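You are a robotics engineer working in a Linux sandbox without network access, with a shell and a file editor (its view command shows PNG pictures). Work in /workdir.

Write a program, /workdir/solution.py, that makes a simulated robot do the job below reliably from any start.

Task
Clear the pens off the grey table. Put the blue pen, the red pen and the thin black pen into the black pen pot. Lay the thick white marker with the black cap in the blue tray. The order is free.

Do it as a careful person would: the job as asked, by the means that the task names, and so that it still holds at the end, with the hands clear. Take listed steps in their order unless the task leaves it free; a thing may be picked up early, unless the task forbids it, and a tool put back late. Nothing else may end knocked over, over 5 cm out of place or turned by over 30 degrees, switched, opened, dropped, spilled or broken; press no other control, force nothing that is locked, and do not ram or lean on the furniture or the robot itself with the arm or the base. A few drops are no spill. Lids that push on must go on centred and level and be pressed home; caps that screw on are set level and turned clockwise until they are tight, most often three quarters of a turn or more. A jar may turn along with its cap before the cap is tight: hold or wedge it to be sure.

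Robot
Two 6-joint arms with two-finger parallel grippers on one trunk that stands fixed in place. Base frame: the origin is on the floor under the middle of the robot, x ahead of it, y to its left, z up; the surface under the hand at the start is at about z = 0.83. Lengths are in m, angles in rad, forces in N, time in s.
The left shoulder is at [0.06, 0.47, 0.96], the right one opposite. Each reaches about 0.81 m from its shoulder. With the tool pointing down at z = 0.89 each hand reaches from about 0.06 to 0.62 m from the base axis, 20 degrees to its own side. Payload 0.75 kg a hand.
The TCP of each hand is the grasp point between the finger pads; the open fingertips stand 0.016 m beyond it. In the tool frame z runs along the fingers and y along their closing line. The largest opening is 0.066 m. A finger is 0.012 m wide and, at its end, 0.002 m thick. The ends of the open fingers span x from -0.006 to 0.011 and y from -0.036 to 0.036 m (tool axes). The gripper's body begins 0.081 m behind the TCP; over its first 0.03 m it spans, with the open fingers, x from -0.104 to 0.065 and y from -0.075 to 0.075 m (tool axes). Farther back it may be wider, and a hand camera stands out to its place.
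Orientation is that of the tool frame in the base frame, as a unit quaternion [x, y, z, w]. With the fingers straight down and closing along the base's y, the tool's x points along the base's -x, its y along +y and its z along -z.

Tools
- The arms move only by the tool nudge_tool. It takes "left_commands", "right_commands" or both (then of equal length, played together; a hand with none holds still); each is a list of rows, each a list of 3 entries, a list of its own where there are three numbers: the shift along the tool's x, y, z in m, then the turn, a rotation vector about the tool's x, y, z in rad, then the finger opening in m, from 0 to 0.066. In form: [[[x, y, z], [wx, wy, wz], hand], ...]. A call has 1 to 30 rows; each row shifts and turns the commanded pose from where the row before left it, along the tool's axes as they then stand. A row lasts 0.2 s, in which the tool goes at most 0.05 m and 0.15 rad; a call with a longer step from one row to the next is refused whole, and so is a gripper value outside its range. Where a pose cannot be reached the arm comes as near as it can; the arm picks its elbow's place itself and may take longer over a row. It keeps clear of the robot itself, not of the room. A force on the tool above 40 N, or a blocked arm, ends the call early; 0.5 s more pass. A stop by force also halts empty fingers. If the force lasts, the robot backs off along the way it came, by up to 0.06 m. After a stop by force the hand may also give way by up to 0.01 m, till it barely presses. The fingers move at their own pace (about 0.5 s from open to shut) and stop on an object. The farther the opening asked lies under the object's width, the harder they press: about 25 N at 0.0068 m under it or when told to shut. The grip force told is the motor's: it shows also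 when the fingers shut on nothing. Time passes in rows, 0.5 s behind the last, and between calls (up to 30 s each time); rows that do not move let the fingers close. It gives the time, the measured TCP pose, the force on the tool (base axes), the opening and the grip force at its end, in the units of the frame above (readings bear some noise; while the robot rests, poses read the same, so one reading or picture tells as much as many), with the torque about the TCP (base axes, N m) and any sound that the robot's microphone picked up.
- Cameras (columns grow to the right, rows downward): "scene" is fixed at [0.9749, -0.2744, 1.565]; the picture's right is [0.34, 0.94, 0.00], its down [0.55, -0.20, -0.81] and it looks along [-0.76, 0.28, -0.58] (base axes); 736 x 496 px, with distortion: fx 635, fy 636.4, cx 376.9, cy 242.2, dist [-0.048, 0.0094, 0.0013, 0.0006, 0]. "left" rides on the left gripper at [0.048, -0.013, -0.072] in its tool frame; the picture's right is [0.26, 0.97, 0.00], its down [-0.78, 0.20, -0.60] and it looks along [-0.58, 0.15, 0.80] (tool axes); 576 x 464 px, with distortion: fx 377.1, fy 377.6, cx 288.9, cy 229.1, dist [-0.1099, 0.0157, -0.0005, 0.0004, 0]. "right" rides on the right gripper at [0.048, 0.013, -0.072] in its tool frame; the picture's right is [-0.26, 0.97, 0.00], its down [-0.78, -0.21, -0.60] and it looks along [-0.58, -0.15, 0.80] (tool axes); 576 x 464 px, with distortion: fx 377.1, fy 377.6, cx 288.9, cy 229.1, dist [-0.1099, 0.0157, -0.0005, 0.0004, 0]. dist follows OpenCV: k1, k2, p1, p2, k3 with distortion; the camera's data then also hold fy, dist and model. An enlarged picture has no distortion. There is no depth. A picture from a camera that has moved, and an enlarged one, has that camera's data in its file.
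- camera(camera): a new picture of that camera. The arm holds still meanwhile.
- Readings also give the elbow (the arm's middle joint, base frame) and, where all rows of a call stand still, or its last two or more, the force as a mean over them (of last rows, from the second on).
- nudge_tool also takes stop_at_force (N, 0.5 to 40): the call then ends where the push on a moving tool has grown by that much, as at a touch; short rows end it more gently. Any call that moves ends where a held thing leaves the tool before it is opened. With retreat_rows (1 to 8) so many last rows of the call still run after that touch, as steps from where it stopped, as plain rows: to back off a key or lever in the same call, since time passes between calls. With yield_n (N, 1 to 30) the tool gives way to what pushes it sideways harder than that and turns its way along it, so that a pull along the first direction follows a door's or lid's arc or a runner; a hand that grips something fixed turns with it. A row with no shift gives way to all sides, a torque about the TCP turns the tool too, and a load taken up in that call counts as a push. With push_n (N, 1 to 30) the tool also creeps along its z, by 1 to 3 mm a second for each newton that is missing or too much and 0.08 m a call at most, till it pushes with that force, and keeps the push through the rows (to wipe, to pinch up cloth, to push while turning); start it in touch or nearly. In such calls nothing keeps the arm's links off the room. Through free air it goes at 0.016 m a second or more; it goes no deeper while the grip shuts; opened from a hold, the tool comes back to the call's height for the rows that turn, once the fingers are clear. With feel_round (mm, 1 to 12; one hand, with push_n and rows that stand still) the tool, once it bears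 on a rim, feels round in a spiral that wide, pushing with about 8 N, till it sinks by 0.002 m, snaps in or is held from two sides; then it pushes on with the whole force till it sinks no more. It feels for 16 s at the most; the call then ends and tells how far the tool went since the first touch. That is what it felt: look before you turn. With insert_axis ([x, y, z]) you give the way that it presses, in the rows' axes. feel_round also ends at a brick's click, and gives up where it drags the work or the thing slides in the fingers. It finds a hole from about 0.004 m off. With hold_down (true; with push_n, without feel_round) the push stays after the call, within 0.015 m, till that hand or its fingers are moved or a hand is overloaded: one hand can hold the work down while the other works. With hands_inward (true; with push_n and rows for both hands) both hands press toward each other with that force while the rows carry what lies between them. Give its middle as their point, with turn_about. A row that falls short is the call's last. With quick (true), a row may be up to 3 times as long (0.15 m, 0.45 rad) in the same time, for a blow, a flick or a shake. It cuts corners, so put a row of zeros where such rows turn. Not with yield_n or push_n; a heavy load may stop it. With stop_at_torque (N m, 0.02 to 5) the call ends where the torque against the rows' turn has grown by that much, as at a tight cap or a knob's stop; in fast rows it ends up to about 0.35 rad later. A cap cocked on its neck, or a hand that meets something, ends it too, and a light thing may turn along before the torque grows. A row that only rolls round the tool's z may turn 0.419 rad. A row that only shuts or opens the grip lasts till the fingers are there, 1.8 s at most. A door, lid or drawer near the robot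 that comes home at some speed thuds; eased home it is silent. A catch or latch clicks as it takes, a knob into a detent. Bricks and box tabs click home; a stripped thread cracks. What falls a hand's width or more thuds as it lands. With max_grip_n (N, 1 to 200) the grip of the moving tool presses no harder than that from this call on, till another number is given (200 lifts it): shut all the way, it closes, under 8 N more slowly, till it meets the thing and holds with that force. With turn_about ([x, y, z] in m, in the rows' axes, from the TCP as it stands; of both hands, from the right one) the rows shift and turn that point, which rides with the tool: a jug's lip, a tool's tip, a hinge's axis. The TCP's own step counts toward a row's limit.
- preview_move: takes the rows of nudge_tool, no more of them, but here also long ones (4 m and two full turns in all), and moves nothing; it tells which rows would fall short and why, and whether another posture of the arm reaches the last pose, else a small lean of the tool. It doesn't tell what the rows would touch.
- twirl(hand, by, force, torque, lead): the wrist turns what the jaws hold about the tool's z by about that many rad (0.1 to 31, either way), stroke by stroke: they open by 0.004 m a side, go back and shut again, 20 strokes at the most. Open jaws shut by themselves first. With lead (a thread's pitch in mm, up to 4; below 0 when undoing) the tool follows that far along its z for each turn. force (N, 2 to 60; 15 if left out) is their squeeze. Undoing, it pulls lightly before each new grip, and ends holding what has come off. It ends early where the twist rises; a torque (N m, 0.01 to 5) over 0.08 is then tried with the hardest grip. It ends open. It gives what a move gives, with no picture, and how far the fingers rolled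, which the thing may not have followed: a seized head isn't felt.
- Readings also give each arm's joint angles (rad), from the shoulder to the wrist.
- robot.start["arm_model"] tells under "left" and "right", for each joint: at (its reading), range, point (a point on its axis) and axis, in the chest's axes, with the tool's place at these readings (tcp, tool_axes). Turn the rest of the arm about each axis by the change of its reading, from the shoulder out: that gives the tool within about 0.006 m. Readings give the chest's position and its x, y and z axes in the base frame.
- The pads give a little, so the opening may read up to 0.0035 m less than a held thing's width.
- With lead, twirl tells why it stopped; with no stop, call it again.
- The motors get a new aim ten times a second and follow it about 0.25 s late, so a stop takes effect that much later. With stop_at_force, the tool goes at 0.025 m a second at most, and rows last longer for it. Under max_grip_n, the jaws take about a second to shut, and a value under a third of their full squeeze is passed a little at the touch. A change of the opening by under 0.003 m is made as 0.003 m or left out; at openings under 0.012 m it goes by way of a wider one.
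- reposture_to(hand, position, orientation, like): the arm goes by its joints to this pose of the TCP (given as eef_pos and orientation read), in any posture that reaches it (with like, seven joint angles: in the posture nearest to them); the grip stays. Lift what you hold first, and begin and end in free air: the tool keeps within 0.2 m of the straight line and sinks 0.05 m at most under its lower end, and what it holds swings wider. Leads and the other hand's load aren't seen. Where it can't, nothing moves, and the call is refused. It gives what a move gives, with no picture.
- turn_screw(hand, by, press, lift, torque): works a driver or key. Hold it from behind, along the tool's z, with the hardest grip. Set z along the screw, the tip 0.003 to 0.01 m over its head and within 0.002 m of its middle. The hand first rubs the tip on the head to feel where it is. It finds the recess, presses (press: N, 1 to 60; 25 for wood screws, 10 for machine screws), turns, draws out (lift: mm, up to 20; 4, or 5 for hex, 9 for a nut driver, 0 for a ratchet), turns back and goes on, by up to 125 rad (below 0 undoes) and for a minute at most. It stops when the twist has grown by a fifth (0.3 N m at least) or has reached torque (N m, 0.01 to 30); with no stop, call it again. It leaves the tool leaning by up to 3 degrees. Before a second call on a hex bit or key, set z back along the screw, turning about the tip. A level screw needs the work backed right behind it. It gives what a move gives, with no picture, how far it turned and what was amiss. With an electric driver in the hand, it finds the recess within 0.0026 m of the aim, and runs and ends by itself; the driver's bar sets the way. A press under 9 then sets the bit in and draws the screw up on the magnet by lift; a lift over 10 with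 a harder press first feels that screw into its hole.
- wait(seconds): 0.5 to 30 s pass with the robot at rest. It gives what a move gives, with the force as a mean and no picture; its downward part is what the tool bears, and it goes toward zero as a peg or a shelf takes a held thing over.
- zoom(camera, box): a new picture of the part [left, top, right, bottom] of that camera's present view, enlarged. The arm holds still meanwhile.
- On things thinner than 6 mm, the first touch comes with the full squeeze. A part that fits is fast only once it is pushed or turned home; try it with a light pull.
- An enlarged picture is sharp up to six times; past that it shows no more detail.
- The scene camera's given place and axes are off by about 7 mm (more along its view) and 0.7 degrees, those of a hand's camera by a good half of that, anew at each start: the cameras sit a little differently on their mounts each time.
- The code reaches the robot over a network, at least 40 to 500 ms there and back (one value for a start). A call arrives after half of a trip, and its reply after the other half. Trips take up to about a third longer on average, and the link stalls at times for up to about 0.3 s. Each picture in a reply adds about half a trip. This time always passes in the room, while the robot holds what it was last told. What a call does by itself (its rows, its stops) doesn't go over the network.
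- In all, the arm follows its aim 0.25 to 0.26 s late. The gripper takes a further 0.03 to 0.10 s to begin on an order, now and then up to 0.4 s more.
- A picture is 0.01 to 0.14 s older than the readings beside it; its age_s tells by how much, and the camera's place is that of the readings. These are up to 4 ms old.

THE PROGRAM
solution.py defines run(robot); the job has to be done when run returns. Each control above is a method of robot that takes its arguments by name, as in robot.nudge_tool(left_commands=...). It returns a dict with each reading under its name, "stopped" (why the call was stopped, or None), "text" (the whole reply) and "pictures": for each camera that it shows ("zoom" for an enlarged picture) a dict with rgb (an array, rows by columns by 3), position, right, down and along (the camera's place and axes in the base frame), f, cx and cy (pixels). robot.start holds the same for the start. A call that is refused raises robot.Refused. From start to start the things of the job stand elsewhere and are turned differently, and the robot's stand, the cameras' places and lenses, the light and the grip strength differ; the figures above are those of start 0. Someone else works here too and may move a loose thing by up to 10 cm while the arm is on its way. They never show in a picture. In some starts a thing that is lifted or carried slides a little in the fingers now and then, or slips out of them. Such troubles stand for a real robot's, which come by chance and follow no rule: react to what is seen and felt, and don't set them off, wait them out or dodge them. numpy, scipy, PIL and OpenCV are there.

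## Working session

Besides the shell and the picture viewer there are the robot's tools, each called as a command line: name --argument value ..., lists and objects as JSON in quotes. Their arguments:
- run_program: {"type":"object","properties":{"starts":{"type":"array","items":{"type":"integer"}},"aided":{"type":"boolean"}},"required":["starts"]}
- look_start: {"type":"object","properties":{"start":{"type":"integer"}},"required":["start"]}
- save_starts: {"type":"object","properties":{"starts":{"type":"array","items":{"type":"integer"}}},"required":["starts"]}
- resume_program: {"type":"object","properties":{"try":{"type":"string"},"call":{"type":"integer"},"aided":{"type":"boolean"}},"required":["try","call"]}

Start 0 reads:
time_s: 0.0
left_eef_pos: [0.3026, 0.1856, 1.1118]
left_orientation: [0.0, 1.0, 0.004, -0.003]
left_wrist_force: [0.7, 0.5, -1.5]
left_wrist_torque: [-0.08, 0.02, 0.0]
left_width: 0.066
left_grasp_force: 0.1
left_joint angles: [0.866, 0.073, 0.0, 1.307, 0.0, 1.772, 0.864]
left_elbow: [0.1129, 0.408, 1.2548]
right_eef_pos: [0.2764, -0.0876, 1.1114]
right_orientation: [-0.001, 1.0, -0.004, -0.003]
right_wrist_force: [-0.4, 0.7, 2.8]
right_wrist_torque: [0.01, 0.02, 0.03]
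right_width: 0.066
right_grasp_force: 0.1
right_joint angles: [1.054, 0.333, 0.0, 0.942, 0.002, 1.878, 1.054]
right_elbow: [0.1361, -0.336, 1.224]
chest position: [-0.0002, -0.0003, 0.96]
chest axes: [[1.0, 0.0, 0.0], [0.0, 1.0, 0.0], [0.0, 0.0, 1.0]]
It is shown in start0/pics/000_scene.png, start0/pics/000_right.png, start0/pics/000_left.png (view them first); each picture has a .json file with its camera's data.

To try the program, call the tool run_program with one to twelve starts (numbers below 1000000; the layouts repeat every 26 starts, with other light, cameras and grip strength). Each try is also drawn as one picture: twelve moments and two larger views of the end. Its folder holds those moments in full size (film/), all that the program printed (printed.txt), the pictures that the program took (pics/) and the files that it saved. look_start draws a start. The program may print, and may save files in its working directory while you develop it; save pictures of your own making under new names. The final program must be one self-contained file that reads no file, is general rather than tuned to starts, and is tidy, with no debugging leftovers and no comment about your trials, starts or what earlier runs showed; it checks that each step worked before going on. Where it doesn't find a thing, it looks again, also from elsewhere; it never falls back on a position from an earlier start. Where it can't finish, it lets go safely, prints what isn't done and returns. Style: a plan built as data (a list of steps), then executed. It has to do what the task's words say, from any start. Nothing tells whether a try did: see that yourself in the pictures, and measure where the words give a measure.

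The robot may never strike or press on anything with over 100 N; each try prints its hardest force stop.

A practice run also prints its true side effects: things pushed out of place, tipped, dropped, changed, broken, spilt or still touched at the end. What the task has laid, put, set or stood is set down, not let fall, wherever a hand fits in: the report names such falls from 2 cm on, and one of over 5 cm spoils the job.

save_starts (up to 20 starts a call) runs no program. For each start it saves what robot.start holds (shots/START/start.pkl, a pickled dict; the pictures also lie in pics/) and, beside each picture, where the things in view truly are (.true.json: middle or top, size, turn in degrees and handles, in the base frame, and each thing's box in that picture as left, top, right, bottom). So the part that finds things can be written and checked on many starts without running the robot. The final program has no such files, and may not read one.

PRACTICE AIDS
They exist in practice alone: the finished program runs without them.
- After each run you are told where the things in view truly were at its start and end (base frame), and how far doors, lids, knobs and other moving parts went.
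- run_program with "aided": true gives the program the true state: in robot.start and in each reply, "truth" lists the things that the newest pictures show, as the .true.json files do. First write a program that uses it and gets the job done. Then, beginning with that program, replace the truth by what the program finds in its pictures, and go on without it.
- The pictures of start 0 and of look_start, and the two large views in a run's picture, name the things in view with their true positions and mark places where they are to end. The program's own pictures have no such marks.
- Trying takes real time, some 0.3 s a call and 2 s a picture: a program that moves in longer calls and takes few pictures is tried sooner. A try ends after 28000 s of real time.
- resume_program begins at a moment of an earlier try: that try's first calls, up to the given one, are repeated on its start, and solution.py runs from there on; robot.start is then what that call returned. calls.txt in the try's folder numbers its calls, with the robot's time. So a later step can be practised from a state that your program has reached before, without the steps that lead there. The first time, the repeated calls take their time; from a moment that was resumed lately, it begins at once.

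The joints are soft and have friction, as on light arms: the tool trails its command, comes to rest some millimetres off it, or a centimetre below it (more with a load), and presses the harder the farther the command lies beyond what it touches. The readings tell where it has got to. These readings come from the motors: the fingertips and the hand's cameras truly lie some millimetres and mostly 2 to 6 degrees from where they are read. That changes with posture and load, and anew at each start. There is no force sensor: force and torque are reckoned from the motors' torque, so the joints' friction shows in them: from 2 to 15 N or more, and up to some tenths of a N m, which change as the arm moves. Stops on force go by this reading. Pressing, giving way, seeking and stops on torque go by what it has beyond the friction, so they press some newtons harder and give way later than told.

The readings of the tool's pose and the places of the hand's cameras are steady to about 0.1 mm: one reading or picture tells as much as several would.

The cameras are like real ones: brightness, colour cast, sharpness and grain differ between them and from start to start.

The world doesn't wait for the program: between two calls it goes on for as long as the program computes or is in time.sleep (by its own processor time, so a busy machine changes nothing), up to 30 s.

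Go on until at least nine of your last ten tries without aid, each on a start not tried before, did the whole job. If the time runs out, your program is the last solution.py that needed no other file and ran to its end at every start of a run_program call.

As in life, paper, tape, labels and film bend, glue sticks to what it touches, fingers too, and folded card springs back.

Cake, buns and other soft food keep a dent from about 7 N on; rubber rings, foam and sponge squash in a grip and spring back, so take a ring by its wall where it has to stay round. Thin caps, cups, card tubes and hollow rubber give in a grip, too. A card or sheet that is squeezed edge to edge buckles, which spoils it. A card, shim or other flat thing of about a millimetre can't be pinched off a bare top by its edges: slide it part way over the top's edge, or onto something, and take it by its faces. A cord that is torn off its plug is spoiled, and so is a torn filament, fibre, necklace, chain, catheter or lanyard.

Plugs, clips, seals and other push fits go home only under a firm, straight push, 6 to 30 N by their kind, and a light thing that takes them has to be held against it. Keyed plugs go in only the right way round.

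```bash
cd /workdir; ls -laR . | head -50; cat start0/pics/*.json; nproc; python3 -c "import cv2, scipy, numpy; print(cv2.__version__, scipy.__version__, numpy.__version__)"; pip list 2>/dev/null
```

```text
.:
total 16
drwxr-xr-x  4 agent agent 4096 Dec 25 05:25 .
drwxr-xr-x 22 root  root  4096 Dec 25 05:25 ..
drwxr-xr-x  2 agent agent 4096 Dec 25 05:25 pics
drwxr-xr-x  3 agent agent 4096 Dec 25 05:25 start0

./pics:
total 8
drwxr-xr-x 2 agent agent 4096 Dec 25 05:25 .
drwxr-xr-x 4 agent agent 4096 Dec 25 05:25 ..

./start0:
total 12
drwxr-xr-x 3 agent agent 4096 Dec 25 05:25 .
drwxr-xr-x 4 agent agent 4096 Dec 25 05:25 ..
drwxr-xr-x 2 agent agent 4096 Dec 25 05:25 pics

./start0/pics:
total 1092
drwxr-xr-x 2 agent agent   4096 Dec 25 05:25 .
drwxr-xr-x 3 agent agent   4096 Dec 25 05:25 ..
-rw-r--r-- 1 agent agent    274 Jan  1  1970 000_left.json
-rw-r--r-- 1 agent agent 311766 Jan  1  1970 000_left.png
-rw-r--r-- 1 agent agent    277 Jan  1  1970 000_right.json
-rw-r--r-- 1 agent agent 314022 Jan  1  1970 000_right.png
-rw-r--r-- 1 agent agent    273 Jan  1  1970 000_scene.json
-rw-r--r-- 1 agent agent 464613 Jan  1  1970 000_scene.png
{"position": [0.2556, 0.1719, 1.1843], "right": [-0.257, 0.9663, 0.0087], "down": [0.7794, 0.202, 0.593], "along": [0.5713, 0.1592, -0.8051], "f": 377.1, "cx": 288.9, "cy": 229.1, "fy": 377.6, "dist": [-0.1099, 0.0157, -0.0005, 0.0004, 0], "model": "radial", "age_s": 0.035}{"position": [0.229, -0.0741, 1.1829], "right": [0.2537, 0.9672, -0.0113], "down": [0.7812, -0.1979, 0.592], "along": [0.5704, -0.159, -0.8058], "f": 377.1, "cx": 288.9, "cy": 229.1, "fy": 377.6, "dist": [-0.1099, 0.0157, -0.0005, 0.0004, 0], "model": "radial", "age_s": 0.025}{"position": [0.9749, -0.2744, 1.565], "right": [0.3427, 0.9395, 0.0], "down": [0.5491, -0.2003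, -0.8114], "along": [-0.7623, 0.278, -0.5845], "f": 635.0, "cx": 376.9, "cy": 242.2, "fy": 636.4, "dist": [-0.048, 0.0094, 0.0013, 0.0006, 0], "model": "radial", "age_s": 0.078}2
4.12.0 1.16.1 2.3.5
```

View /workdir/start0/pics/000_scene.png

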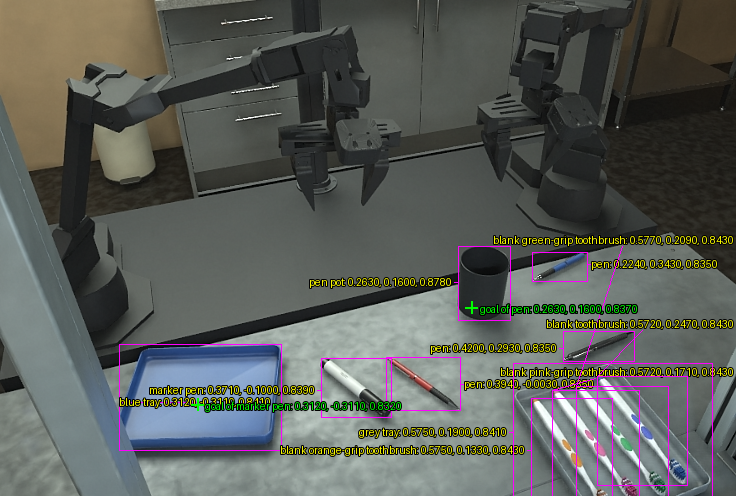

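View /workdir/start0/pics/000_right.png

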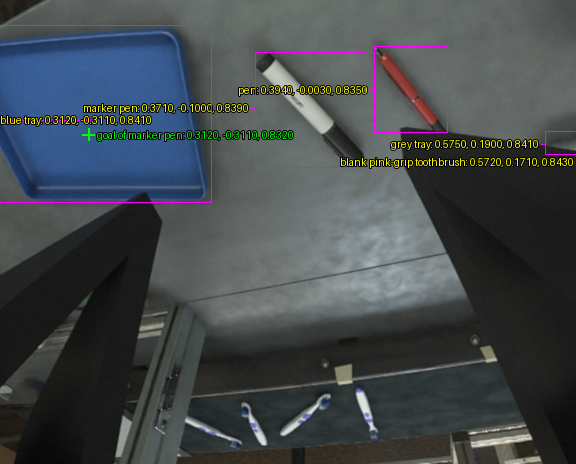

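View /workdir/start0/pics/000_left.png

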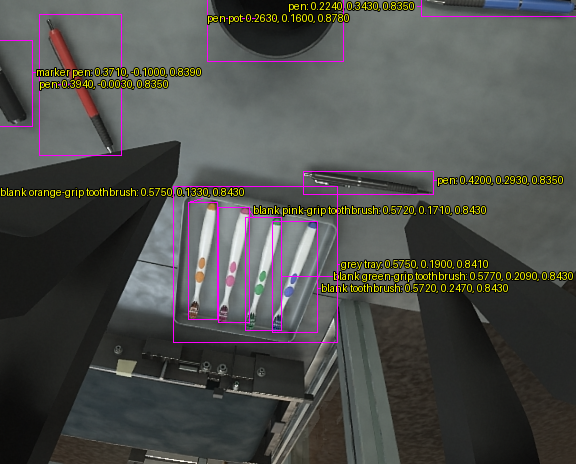

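save_starts --starts '[0,1,2,3,4,5,6,7,8,9,10,11,12,13,14,15,16,17,18,19]'

```text
shots/0: start.pkl, pics/000_scene.true.json, pics/000_right.true.json, pics/000_left.true.json
shots/1: start.pkl, pics/000_scene.true.json, pics/000_right.true.json, pics/000_left.true.json
shots/2: start.pkl, pics/000_scene.true.json, pics/000_right.true.json, pics/000_left.true.json
shots/3: start.pkl, pics/000_scene.true.json, pics/000_right.true.json, pics/000_left.true.json
shots/4: start.pkl, pics/000_scene.true.json, pics/000_right.true.json, pics/000_left.true.json
shots/5: start.pkl, pics/000_scene.true.json, pics/000_right.true.json, pics/000_left.true.json
shots/6: start.pkl, pics/000_scene.true.json, pics/000_right.true.json, pics/000_left.true.json
shots/7: start.pkl, pics/000_scene.true.json, pics/000_right.true.json, pics/000_left.true.json
shots/8: start.pkl, pics/000_scene.true.json, pics/000_right.true.json, pics/000_left.true.json
shots/9: start.pkl, pics/000_scene.true.json, pics/000_right.true.json, pics/000_left.true.json
shots/10: start.pkl, pics/000_scene.true.json, pics/000_right.true.json, pics/000_left.true.json
shots/11: start.pkl, pics/000_scene.true.json, pics/000_right.true.json, pics/000_left.true.json
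shots/12: start.pkl, pics/000_scene.true.json, pics/000_right.true.json, pics/000_left.true.json
shots/13: start.pkl, pics/000_scene.true.json, pics/000_right.true.json, pics/000_left.true.json
shots/14: start.pkl, pics/000_scene.true.json, pics/000_right.true.json, pics/000_left.true.json
shots/15: start.pkl, pics/000_scene.true.json, pics/000_right.true.json, pics/000_left.true.json
shots/16: start.pkl, pics/000_scene.true.json, pics/000_right.true.json, pics/000_left.true.json
shots/17: start.pkl, pics/000_scene.true.json, pics/000_right.true.json, pics/000_left.true.json
shots/18: start.pkl, pics/000_scene.true.json, pics/000_right.true.json, pics/000_left.true.json
shots/19: start.pkl, pics/000_scene.true.json, pics/000_right.true.json, pics/000_left.true.json
```

save_starts --starts '[20,21,22,23,24,25,26,27,28,29,30,31,32,33,34,35,36,37,38,39]'

```text
shots/20: start.pkl, pics/000_scene.true.json, pics/000_right.true.json, pics/000_left.true.json
shots/21: start.pkl, pics/000_scene.true.json, pics/000_right.true.json, pics/000_left.true.json
shots/22: start.pkl, pics/000_scene.true.json, pics/000_right.true.json, pics/000_left.true.json
shots/23: start.pkl, pics/000_scene.true.json, pics/000_right.true.json, pics/000_left.true.json
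shots/24: start.pkl, pics/000_scene.true.json, pics/000_right.true.json, pics/000_left.true.json
shots/25: start.pkl, pics/000_scene.true.json, pics/000_right.true.json, pics/000_left.true.json
shots/26: start.pkl, pics/000_scene.true.json, pics/000_right.true.json, pics/000_left.true.json
shots/27: start.pkl, pics/000_scene.true.json, pics/000_right.true.json, pics/000_left.true.json
shots/28: start.pkl, pics/000_scene.true.json, pics/000_right.true.json, pics/000_left.true.json
shots/29: start.pkl, pics/000_scene.true.json, pics/000_right.true.json, pics/000_left.true.json
shots/30: start.pkl, pics/000_scene.true.json, pics/000_right.true.json, pics/000_left.true.json
shots/31: start.pkl, pics/000_scene.true.json, pics/000_right.true.json, pics/000_left.true.json
shots/32: start.pkl, pics/000_scene.true.json, pics/000_right.true.json, pics/000_left.true.json
shots/33: start.pkl, pics/000_scene.true.json, pics/000_right.true.json, pics/000_left.true.json
shots/34: start.pkl, pics/000_scene.true.json, pics/000_right.true.json, pics/000_left.true.json
shots/35: start.pkl, pics/000_scene.true.json, pics/000_right.true.json, pics/000_left.true.json
shots/36: start.pkl, pics/000_scene.true.json, pics/000_right.true.json, pics/000_left.true.json
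shots/37: start.pkl, pics/000_scene.true.json, pics/000_right.true.json, pics/000_left.true.json
shots/38: start.pkl, pics/000_scene.true.json, pics/000_right.true.json, pics/000_left.true.json
shots/39: start.pkl, pics/000_scene.true.json, pics/000_right.true.json, pics/000_left.true.json
```

```bash
cd /workdir; ls -R shots/0; cat shots/0/pics/000_scene.true.json; echo; python3 -c "
import pickle
d=pickle.load(open('shots/0/start.pkl','rb'))
for k,v in d.items():
    if k=='pictures':
        for c,p in v.items(): print(c,{a:(b if a!='rgb' else b.shape) for a,b in p.items()})
    else: print(k,repr(v))
"
```

```text
shots/0:
pics
start.pkl

shots/0/pics:
000_left.json
000_left.png
000_left.true.json
000_right.json
000_right.png
000_right.true.json
000_scene.json
000_scene.png
000_scene.true.json
{"time_s": 0.0, "things": [{"name": "pen", "centre": [0.224, 0.343, 0.835], "size": [0.142, 0.012, 0.01], "yaw": -75.0, "tilt": 0, "foot_top_z": [0.83, 0.84], "box": [532, 252, 587, 281]}, {"name": "pen pot", "centre": [0.263, 0.16, 0.878], "size": [0.08, 0.078, 0.095], "yaw": 178.0, "tilt": 0, "foot_top_z": [0.83, 0.925], "box": [458, 246, 510, 320]}, {"name": "pen", "centre": [0.42, 0.293, 0.835], "size": [0.142, 0.012, 0.01], "yaw": 95.0, "tilt": 0, "foot_top_z": [0.83, 0.84], "box": [563, 331, 634, 361]}, {"name": "pen", "centre": [0.394, -0.003, 0.835], "size": [0.142, 0.012, 0.01], "yaw": 26.0, "tilt": 0, "foot_top_z": [0.83, 0.84], "box": [386, 357, 460, 410]}, {"name": "marker pen", "centre": [0.371, -0.1, 0.839], "size": [0.135, 0.02, 0.018], "yaw": 25.0, "tilt": 0, "foot_top_z": [0.83, 0.848], "box": [321, 358, 391, 417]}, {"name": "blue tray", "top": [0.312, -0.311, 0.832], "size": [0.16, 0.205], "yaw": 163.0}, {"name": "blue tray", "centre": [0.312, -0.311, 0.841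], "size": [0.17, 0.215, 0.022], "yaw": 163.0, "tilt": 0, "foot_top_z": [0.83, 0.852], "box": [119, 344, 281, 450]}, {"name": "blank pink-grip toothbrush", "centre": [0.572, 0.171, 0.843], "size": [0.186, 0.014, 0.018], "yaw": 0.0, "tilt": 0, "foot_top_z": [0.834, 0.852], "box": [552, 390, 639, 503]}, {"name": "blank green-grip toothbrush", "centre": [0.577, 0.209, 0.843], "size": [0.186, 0.014, 0.018], "yaw": 0.0, "tilt": 0, "foot_top_z": [0.834, 0.852], "box": [576, 386, 668, 498]}, {"name": "blank orange-grip toothbrush", "centre": [0.575, 0.133, 0.843], "size": [0.186, 0.014, 0.018], "yaw": -1.0, "tilt": 0, "foot_top_z": [0.834, 0.852], "box": [531, 398, 612, 503]}, {"name": "blank toothbrush", "centre": [0.572, 0.247, 0.843], "size": [0.186, 0.014, 0.018], "yaw": -1.0, "tilt": 0, "foot_top_z": [0.834, 0.852], "box": [597, 376, 687, 485]}, {"name": "grey tray", "centre": [0.575, 0.19, 0.841], "size": [0.17, 0.215, 0.022], "yaw": -90.0, "tilt": 0, "foot_top_z": [0.83, 0.852], "box": [513, 363, 712, 503]}]}
stopped None
text 'time_s: 0.0\nleft_eef_pos: [0.3026, 0.1856, 1.1118]\nleft_orientation: [0.0, 1.0, 0.004, -0.003]\nleft_wrist_force: [0.7, 0.5, -1.5]\nleft_wrist_torque: [-0.08, 0.02, 0.0]\nleft_width: 0.066\nleft_grasp_force: 0.1\nleft_joint angles: [0.866, 0.073, 0.0, 1.307, 0.0, 1.772, 0.864]\nleft_elbow: [0.1129, 0.408, 1.2548]\nright_eef_pos: [0.2764, -0.0876, 1.1114]\nright_orientation: [-0.001, 1.0, -0.004, -0.003]\nright_wrist_force: [-0.4, 0.7, 2.8]\nright_wrist_torque: [0.01, 0.02, 0.03]\nright_width: 0.066\nright_grasp_force: 0.1\nright_joint angles: [1.054, 0.333, 0.0, 0.942, 0.002, 1.878, 1.054]\nright_elbow: [0.1361, -0.336, 1.224]\nchest position: [-0.0002, -0.0003, 0.96]\nchest axes: [[1.0, 0.0, 0.0], [0.0, 1.0, 0.0], [0.0, 0.0, 1.0]]'
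time_s 0.0
left_eef_pos [0.3026, 0.1856, 1.1118]
left_orientation [0.0, 1.0, 0.004, -0.003]
left_wrist_force [0.7, 0.5, -1.5]
left_wrist_torque [-0.08, 0.02, 0.0]
left_width 0.066
left_grasp_force 0.1
left_joint angles [0.866, 0.073, 0.0, 1.307, 0.0, 1.772, 0.864]
left_elbow [0.1129, 0.408, 1.2548]
right_eef_pos [0.2764, -0.0876, 1.1114]
right_orientation [-0.001, 1.0, -0.004, -0.003]
right_wrist_force [-0.4, 0.7, 2.8]
right_wrist_torque [0.01, 0.02, 0.03]
right_width 0.066
right_grasp_force 0.1
right_joint angles [1.054, 0.333, 0.0, 0.942, 0.002, 1.878, 1.054]
right_elbow [0.1361, -0.336, 1.224]
chest position [-0.0002, -0.0003, 0.96]
chest axes [[1.0, 0.0, 0.0], [0.0, 1.0, 0.0], [0.0, 0.0, 1.0]]
scene {'position': array([ 0.9749, -0.2744,  1.565 ]), 'right': array([0.3427, 0.9395, 0.    ]), 'down': array([ 0.5491, -0.2003, -0.8114]), 'along': array([-0.7623,  0.278 , -0.5845]), 'f': 635.0, 'cx': 376.9, 'cy': 242.2, 'fy': 636.4, 'dist': array([-0.048 ,  0.0094,  0.0013,  0.0006,  0.    ]), 'model': 'radial', 'age_s': 0.078, 'rgb': (496, 736, 3)}
right {'position': array([ 0.229 , -0.0741,  1.1829]), 'right': array([ 0.2537,  0.9672, -0.0113]), 'down': array([ 0.7812, -0.1979,  0.592 ]), 'along': array([ 0.5704, -0.159 , -0.8058]), 'f': 377.1, 'cx': 288.9, 'cy': 229.1, 'fy': 377.6, 'dist': array([-0.1099,  0.0157, -0.0005,  0.0004,  0.    ]), 'model': 'radial', 'age_s': 0.025, 'rgb': (464, 576, 3)}
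left {'position': array([0.2556, 0.1719, 1.1843]), 'right': array([-0.257 ,  0.9663,  0.0087]), 'down': array([0.7794, 0.202 , 0.593 ]), 'along': array([ 0.5713,  0.1592, -0.8051]), 'f': 377.1, 'cx': 288.9, 'cy': 229.1, 'fy': 377.6, 'dist': array([-0.1099,  0.0157, -0.0005,  0.0004,  0.    ]), 'model': 'radial', 'age_s': 0.035, 'rgb': (464, 576, 3)}
arm_model {'left': {'at': [0.86516, 0.07278, 0.0, 1.30778, -0.00035, 1.77081, 0.86446], 'range': [[-3.05433, 3.05433], [-1.81514, 1.22173], [0.0, 0.0], [0.03491, 3.10669], [-3.05433, 3.05433], [-1.8326, 2.19911], [-3.05433, 3.05433]], 'point': [[0.06, 0.47, -0.048], [0.06, 0.47, 0.0], [0.06, 0.47, 0.0], [0.1127, 0.4082, 0.2949], [0.24, 0.2587, 0.3327], [0.3037, 0.1839, 0.3516], [0.303, 0.1847, 0.2469]], 'axis': [[0.0, 0.0, -1.0], [0.7612, 0.6485, 0.0], [0.0, 0.0, 0.0], [0.7612, 0.6485, 0.0], [-0.6368, 0.7475, -0.189], [0.7612, 0.6485, 0.0003], [0.0062, -0.0078, 1.0]], 'slides': [False, False, False, False, False, False, False], 'tcp': [0.3025, 0.1855, 0.1519], 'tool_axes': [[-1.0, -0.0001, 0.0054], [0.0, 1.0, 0.0078], [-0.0054, 0.0078, -1.0]]}, 'right': {'at': [1.05505, 0.33388, 0.0, 0.94195, 0.00244, 1.87745, 1.05383], 'range': [[-3.05433, 3.05433], [-1.81514, 1.22173], [0.0, 0.0], [0.03491, 3.10669], [-3.05433, 3.05433], [-1.8326, 2.19911], [-3.05433, 3.05433]], 'point': [[0.06, -0.47, -0.0481], [0.06, -0.47, 0.0], [0.06, -0.47, 0.0], [0.1362, -0.3356, 0.2639], [0.2306, -0.1691, 0.3221], [0.2778, -0.0858, 0.3511], [0.277, -0.0868, 0.2464]], 'axis': [[0.0, 0.0, 1.0], [-0.8699, 0.4932, 0.0], [0.0, 0.0, 0.0], [-0.8699, 0.4932, 0.0], [0.4719, 0.8323, 0.2907], [-0.8703, 0.4926, 0.0024], [-0.0078, -0.0089, -0.9999]], 'slides': [False, False, False, False, False, False, False], 'tcp': [0.2763, -0.0876, 0.1514], 'tool_axes': [[-1.0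, -0.0011, 0.007], [-0.0012, 1.0, -0.0089], [-0.007, -0.0089, -0.9999]]}}
```

```bash
cd /workdir; mkdir -p tmp; cat > mont.py <<'E'
import pickle,cv2,numpy as np,sys
def load(s): return pickle.load(open(f'shots/{s}/start.pkl','rb'))
for g in range(0,26,6):
    ims=[]
    for s in range(g,g+6):
        im=load(s)['pictures']['scene']['rgb'][:,:,::-1].copy()
        cv2.putText(im,str(s),(10,30),0,1,(0,255,255),2); ims.append(im)
    cv2.imwrite(f'tmp/m{g}.png',np.vstack([np.hstack(ims[i:i+2]) for i in (0,2,4)]))
E
python3 mont.py
```

```text
(no output)
```

View /workdir/tmp/m0.png

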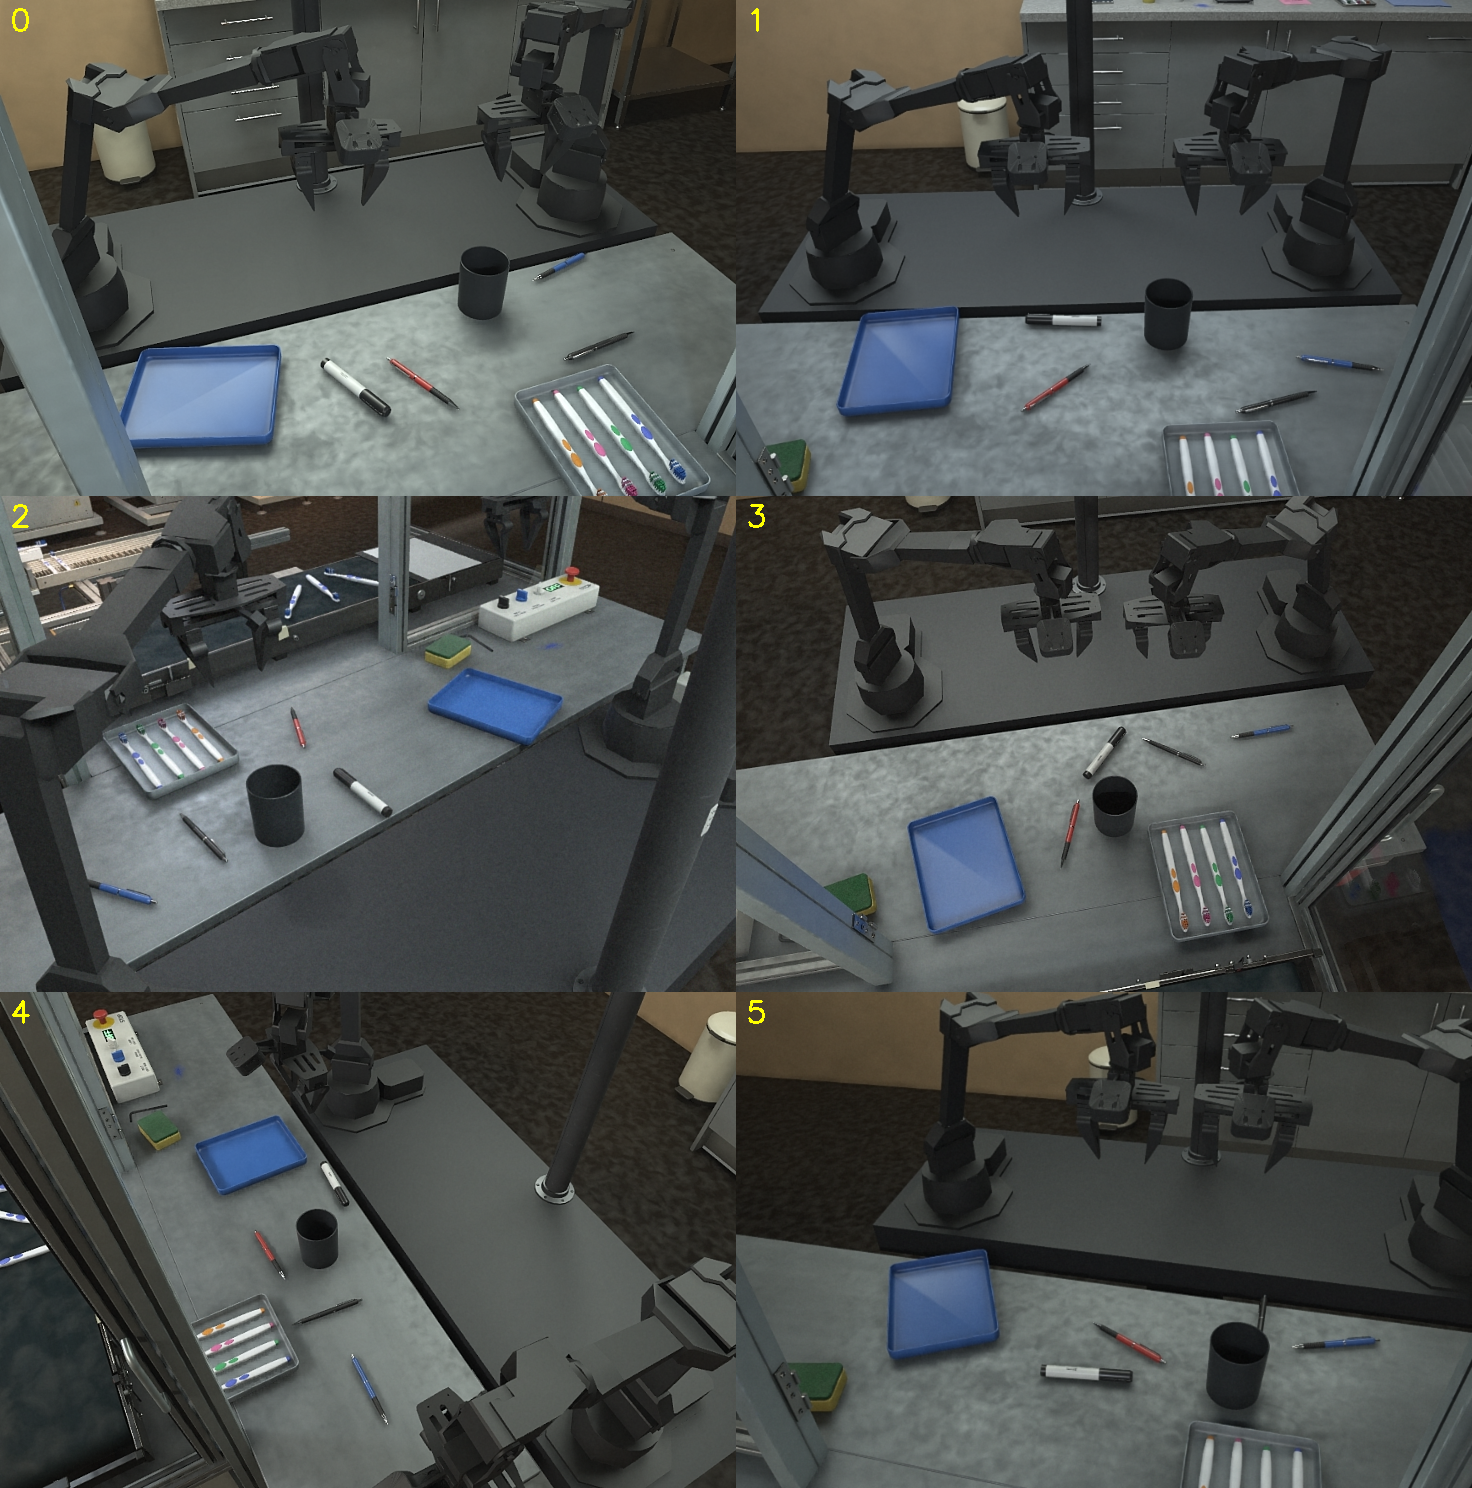

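View /workdir/tmp/m6.png

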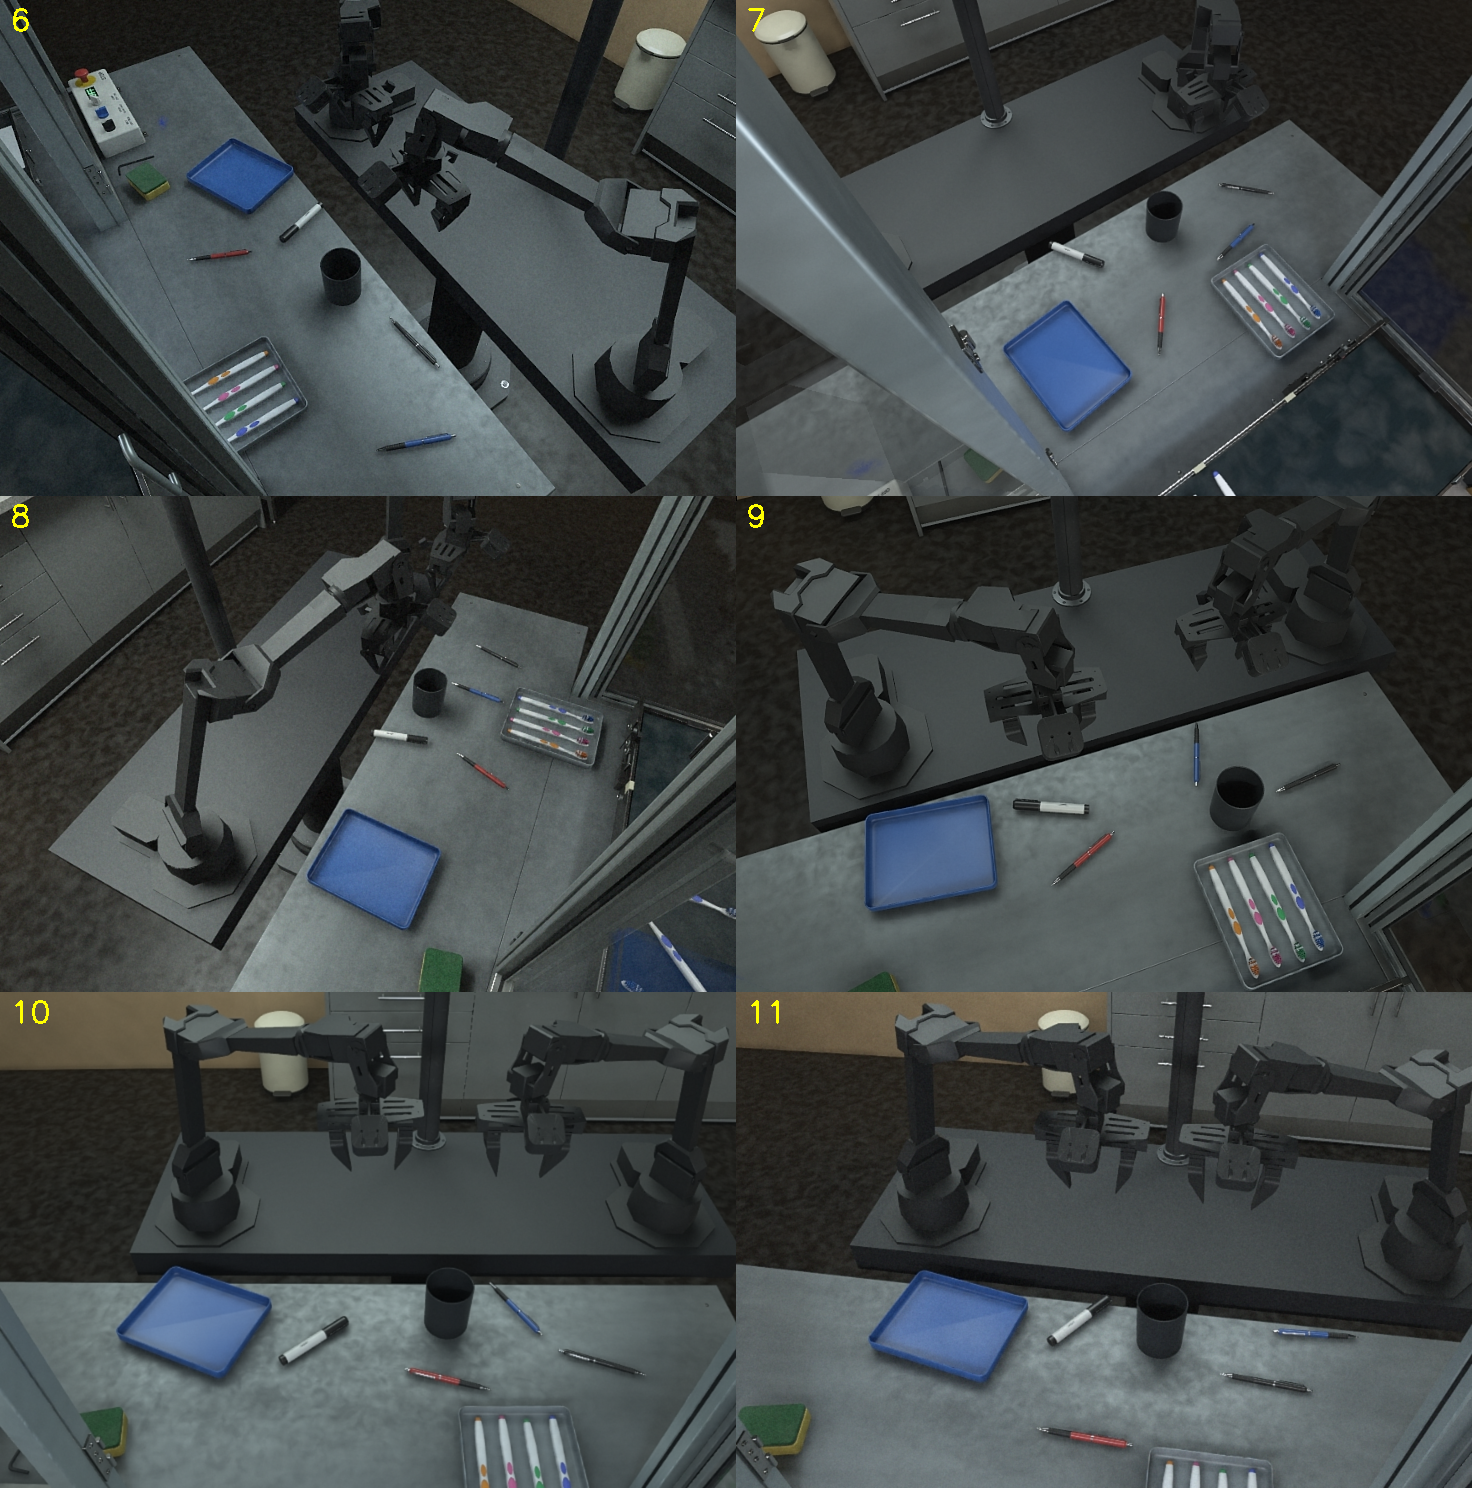

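```bash
cd /workdir; python3 -c "
import json,pickle,numpy as np
for s in range(40):
    T={}
    for c in ('scene','left','right'):
      for t in json.load(open(f'shots/{s}/pics/000_{c}.true.json'))['things']:
        if 'centre' in t: T[(t['name'],tuple(t['centre']))]=t
    d=pickle.load(open(f'shots/{s}/start.pkl','rb'))
    print(s,np.round(d['left_eef_pos'],2),np.round(d['right_eef_pos'],2),d['pictures']['scene']['position'],d['chest position'])
    if s<27: print('   ',' | '.join(f\"{t['name']} {t['centre'][0]},{t['centre'][1]} {t['yaw']:.0f}\" for t in T.values() if 'tooth' not in t['name']))
print(set((t['name'],tuple(t['size']),tuple(t.get('foot_top_z',[]))) for s in range(40) for t in json.load(open(f'shots/{s}/pics/000_scene.true.json'))['things']))
"
```

```text
0 [0.3  0.19 1.11] [ 0.28 -0.09  1.11] [ 0.9749 -0.2744  1.565 ] [-0.0002, -0.0003, 0.96]
    pen 0.224,0.343 -75 | pen pot 0.263,0.16 178 | pen 0.42,0.293 95 | pen 0.394,-0.003 26 | marker pen 0.371,-0.1 25 | blue tray 0.312,-0.311 163 | grey tray 0.575,0.19 -90
1 [0.29 0.2  1.11] [ 0.28 -0.07  1.11] [ 1.0310e+00 -4.0000e-04  1.5804e+00] [-0.0001, 0.0001, 0.96]
    pen 0.347,0.418 75 | pen pot 0.26,0.138 3 | pen 0.421,0.293 104 | pen 0.375,-0.048 131 | marker pen 0.223,-0.041 -94 | blue tray 0.306,-0.305 -85 | grey tray 0.575,0.19 -90
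2 [0.31 0.18 1.11] [ 0.4  -0.47  1.11] [-0.3763  0.4735  1.5038] [-0.0, -0.0001, 0.9599]Traceback (most recent call last):
  File "<string>", line 10, in <module>
    if s<27: print('   ',' | '.join(f"{t['name']} {t['centre'][0]},{t['centre'][1]} {t['yaw']:.0f}" for t in T.values() if 'tooth' not in t['name']))
                         ~~~~~~~~~~^^^^^^^^^^^^^^^^^^^^^^^^^^^^^^^^^^^^^^^^^^^^^^^^^^^^^^^^^^^^^^^^^^^^^^^^^^^^^^^^^^^^^^^^^^^^^^^^^^^^^^^^^^^^^^^^^
  File "<string>", line 10, in <genexpr>
    if s<27: print('   ',' | '.join(f"{t['name']} {t['centre'][0]},{t['centre'][1]} {t['yaw']:.0f}" for t in T.values() if 'tooth' not in t['name']))
                                                                                     ~^^^^^^^
KeyError: 'yaw'
```

```bash
cd /workdir; python3 -c "
import json,pickle,numpy as np
for s in range(28):
    T={}
    for c in ('scene','left','right'):
      for t in json.load(open(f'shots/{s}/pics/000_{c}.true.json'))['things']:
        if 'centre' in t: T[(t['name'],tuple(t['centre']))]=t
    d=pickle.load(open(f'shots/{s}/start.pkl','rb'))
    print(s,np.round(d['left_eef_pos'],2),np.round(d['right_eef_pos'],2),np.round(d['pictures']['scene']['position'],2),end=' ')
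    print('   ',' | '.join(f\"{t['name'].replace('pen pot','POT').replace('marker pen','M').replace('blue tray','T').replace('pen','p')} {t['centre'][0]},{t['centre'][1]} {t.get('yaw',0):.0f}\" for t in T.values() if t['name'] in ('pen','pen pot','marker pen','blue tray')))
S={}
for s in range(40):
  for t in json.load(open(f'shots/{s}/pics/000_scene.true.json'))['things']:
    S.setdefault((t['name'],tuple(t.get('size',[])),tuple(t.get('foot_top_z',[]))),[]).append(t.get('centre',t.get('top',[0,0,0])))
for k,v in S.items(): print(k,len(v),np.min(v,0),np.max(v,0))
"
```

```text
0 [0.3  0.19 1.11] [ 0.28 -0.09  1.11] [ 0.97 -0.27  1.56]     p 0.224,0.343 -75 | POT 0.263,0.16 178 | p 0.42,0.293 95 | p 0.394,-0.003 26 | M 0.371,-0.1 25 | T 0.312,-0.311 163
1 [0.29 0.2  1.11] [ 0.28 -0.07  1.11] [ 1.03 -0.    1.58]     p 0.347,0.418 75 | POT 0.26,0.138 3 | p 0.421,0.293 104 | p 0.375,-0.048 131 | M 0.223,-0.041 -94 | T 0.306,-0.305 -85
2 [0.31 0.18 1.11] [ 0.4  -0.47  1.11] [-0.38  0.47  1.5 ]     p 0.323,0.388 33 | POT 0.285,0.143 -150 | p 0.342,0.243 3 | p 0.496,-0.029 -23 | M 0.269,-0.004 1 | T 0.309,-0.363 -73
3 [0.28 0.07 1.11] [ 0.26 -0.13  1.11] [ 0.9  -0.14  1.81]     p 0.295,0.29 -88 | POT 0.437,-0.05 -1 | p 0.311,0.095 -127 | p 0.454,-0.138 -21 | M 0.293,-0.042 137 | T 0.48,-0.331 -79
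4 [0.4  0.47 1.13] [ 0.29 -0.21  1.13] [0.58 0.57 1.8 ]     p 0.381,0.214 88 | POT 0.331,-0.09 170 | p 0.377,0.042 -5 | p 0.424,-0.134 93 | M 0.223,-0.243 86 | T 0.353,-0.415 91
5 [0.28 0.09 1.11] [ 0.28 -0.09  1.11] [1.05 0.07 1.56]     p 0.321,0.26 -73 | POT 0.436,0.109 176 | p 0.303,0.144 -4 | p 0.38,-0.055 -116 | M 0.459,-0.102 96 | T 0.357,-0.375 -63
6 [0.27 0.1  1.11] [ 0.26 -0.13  1.11] [0.66 0.52 1.74]     p 0.448,0.328 -24 | POT 0.385,-0.007 -72 | p 0.335,0.172 -84 | p 0.562,-0.235 -25 | M 0.368,-0.214 19
7 [0.33 0.26 1.11] [ 0.3  -0.47  1.16] [ 0.82 -0.29  1.82]     p 0.47,0.277 -79 | POT 0.344,0.158 72 | p 0.37,0.401 44 | p 0.536,0.012 -40 | M 0.296,-0.048 32
8 [0.3  0.19 1.11] [ 0.28 -0.07  1.11] [ 0.53 -0.65  1.7 ]     p 0.427,0.177 176 | POT 0.327,0.083 -108 | p 0.44,0.33 165 | p 0.509,-0.046 161 | M 0.303,-0.041 14 | T 0.383,-0.35 -92
9 [0.27 0.1  1.11] [ 0.31 -0.17  1.11] [ 0.76 -0.23  1.82]     p 0.269,0.102 157 | POT 0.397,0.113 94 | p 0.383,0.275 -85 | p 0.395,-0.163 -66 | M 0.287,-0.188 -113 | T 0.302,-0.407 -8
10 [0.27 0.1  1.11] [ 0.26 -0.12  1.11] [ 1.   -0.12  1.67]     p 0.311,0.128 -149 | POT 0.339,0.002 -64 | p 0.428,0.252 69 | p 0.461,-0.005 74 | M 0.387,-0.222 130 | T 0.345,-0.433 158
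11 [0.28 0.08 1.11] [ 0.27 -0.11  1.11] [0.96 0.01 1.65]     p 0.272,0.262 93 | POT 0.315,0.003 150 | p 0.377,0.175 -95 | p 0.507,-0.09 -93 | M 0.298,-0.131 143 | T 0.338,-0.345 169
12 [0.27 0.11 1.11] [ 0.31 -0.18  1.11] [0.61 0.33 1.79]     p 0.349,0.223 77 | POT 0.305,0.078 -121 | p 0.413,0.186 83 | p 0.306,-0.206 -1 | M 0.312,-0.099 61 | T 0.347,-0.341 -72
13 [0.27 0.11 1.11] [ 0.4  -0.47  1.1 ] [ 0.73 -0.25  1.83]     p 0.327,0.347 -146 | POT 0.263,0.005 13 | p 0.289,0.202 -82 | p 0.365,-0.197 -61 | M 0.237,-0.131 -131 | T 0.288,-0.406 88
14 [0.28 0.07 1.11] [ 0.31 -0.17  1.11] [0.7  0.55 1.61]     p 0.466,0.249 -91 | POT 0.293,0.062 -180 | p 0.374,0.208 88 | p 0.44,-0.154 139 | M 0.304,-0.077 -88 | T 0.36,-0.435 41
15 [0.29 0.05 1.11] [ 0.31 -0.28  1.11] [-0.14 -0.46  1.85]     p 0.223,0.085 108 | POT 0.353,-0.168 -169 | p 0.386,0.238 -87 | p 0.243,-0.117 88 | M 0.28,-0.21 -90 | T 0.459,-0.361 -53
16 [0.27 0.1  1.11] [ 0.27 -0.1   1.11] [ 1.08 -0.17  1.57]     p 0.318,0.312 -27 | POT 0.316,0.064 -70 | p 0.415,0.261 -91 | p 0.435,-0.149 -173 | M 0.374,-0.066 -134 | T 0.463,-0.316 88
17 [0.28 0.08 1.11] [ 0.3  -0.18  1.11] [-0.55 -0.7   1.86]     p 0.26,0.139 119 | POT 0.406,0.029 -171 | p 0.431,0.266 -162 | p 0.233,-0.155 -93 | M 0.369,-0.172 -80 | T 0.341,-0.398 6
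18 [0.26 0.12 1.11] [ 0.28 -0.09  1.11] [ 1.17 -0.04  1.58]     p 0.447,0.344 150 | POT 0.444,0.047 29 | p 0.516,0.247 5 | p 0.445,-0.112 -82 | M 0.38,-0.096 87 | T 0.488,-0.311 -103
19 [0.27 0.1  1.11] [ 0.26 -0.13  1.11] [ 0.34 -1.05  1.94]     p 0.303,0.203 -85 | POT 0.303,0.003 178 | p 0.415,0.161 -69 | p 0.501,-0.194 138 | M 0.422,-0.054 -88 | T 0.363,-0.402 53
20 [0.31 0.18 1.11] [ 0.28 -0.08  1.11] [ 1.06 -0.24  1.6 ]     p 0.343,0.372 50 | POT 0.492,0.065 -146 | p 0.486,0.319 -86 | p 0.503,-0.082 177 | M 0.299,-0.043 168 | T 0.393,-0.319 80
21 [0.27 0.11 1.11] [ 0.4  -0.47  1.11] [ 0.84 -0.15  1.73]     p 0.251,0.324 -174 | POT 0.447,-0.024 -162 | p 0.38,0.246 63 | p 0.331,0.027 61 | M 0.319,-0.127 88 | T 0.412,-0.301 88
22 [0.4  0.47 1.11] [ 0.33 -0.31  1.11] [0.05 0.54 1.85]     p 0.255,0.081 55 | POT 0.414,-0.118 170 | p 0.388,0.082 36 | p 0.469,-0.256 -58 | M 0.265,-0.267 -50 | T 0.281,-0.49 -4
23 [0.3  0.18 1.11] [ 0.27 -0.1   1.11] [ 0.96 -0.07  1.66]     p 0.332,0.317 -96 | POT 0.328,0.101 -16 | p 0.389,0.292 108 | p 0.418,-0.102 -9 | M 0.265,-0.007 149 | T 0.326,-0.322 0
24 [0.31 0.17 1.11] [ 0.27 -0.11  1.11] [ 0.83 -0.3   1.79]     p 0.292,0.333 -69 | POT 0.398,0.029 18 | p 0.302,0.14 156 | p 0.503,-0.145 6 | M 0.29,0.013 -102 | T 0.352,-0.332 -66
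25 [0.29 0.05 1.11] [ 0.33 -0.26  1.11] [ 0.98 -0.27  1.67]     p 0.297,0.11 -48 | POT 0.292,-0.042 132 | p 0.389,0.19 102 | p 0.436,-0.159 99 | M 0.293,-0.206 115 | T 0.367,-0.429 60
26 [0.29 0.21 1.11] [ 0.28 -0.06  1.11] [ 0.85 -0.33  1.69]     p 0.224,0.343 -75 | POT 0.263,0.16 178 | p 0.42,0.293 95 | p 0.394,-0.003 26 | M 0.371,-0.1 25 | T 0.312,-0.311 163
27 [0.31 0.18 1.11] [ 0.29 -0.04  1.11] [0.89 0.12 1.75]     p 0.347,0.418 75 | POT 0.26,0.138 3 | p 0.421,0.293 104 | p 0.375,-0.048 131 | M 0.223,-0.041 -94 | T 0.306,-0.305 -85
('pen', (0.142, 0.012, 0.01), (0.83, 0.84)) 120 [ 0.223 -0.256  0.835] [0.562 0.418 0.835]
('pen pot', (0.08, 0.078, 0.095), (0.83, 0.925)) 40 [ 0.26  -0.168  0.878] [0.492 0.16  0.878]
('marker pen', (0.135, 0.02, 0.018), (0.83, 0.848)) 40 [ 0.223 -0.267  0.839] [0.459 0.013 0.839]
('blue tray', (0.16, 0.205), ()) 40 [ 0.281 -0.49   0.832] [ 0.499 -0.195  0.832]
('blue tray', (0.17, 0.215, 0.022), (0.83, 0.852)) 38 [ 0.281 -0.49   0.841] [ 0.499 -0.195  0.841]
('blank pink-grip toothbrush', (0.186, 0.014, 0.018), (0.834, 0.852)) 32 [0.572 0.021 0.843] [0.622 0.221 0.843]
('blank green-grip toothbrush', (0.186, 0.014, 0.018), (0.834, 0.852)) 31 [0.577 0.059 0.843] [0.627 0.259 0.843]
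('blank orange-grip toothbrush', (0.186, 0.014, 0.018), (0.834, 0.852)) 30 [ 0.575 -0.017  0.843] [0.625 0.183 0.843]
('blank toothbrush', (0.186, 0.014, 0.018), (0.834, 0.852)) 31 [0.572 0.097 0.843] [0.622 0.297 0.843]
('grey tray', (0.17, 0.215, 0.022), (0.83, 0.852)) 29 [0.575 0.04  0.841] [0.625 0.24  0.841]
('sponge', (), ()) 7 [ 0.52  -0.59   0.846] [ 0.57  -0.39   0.846]
('belt switch', (), ()) 4 [ 0.54  -0.685  0.9  ] [ 0.59  -0.585  0.9  ]
('hex key', (0.095, 0.036, 0.005), (0.83, 0.835)) 6 [ 0.525 -0.58   0.832] [ 0.575 -0.48   0.832]
('belt speed dial', (), ()) 4 [ 0.54 -0.75  0.9 ] [ 0.59 -0.65  0.9 ]
```

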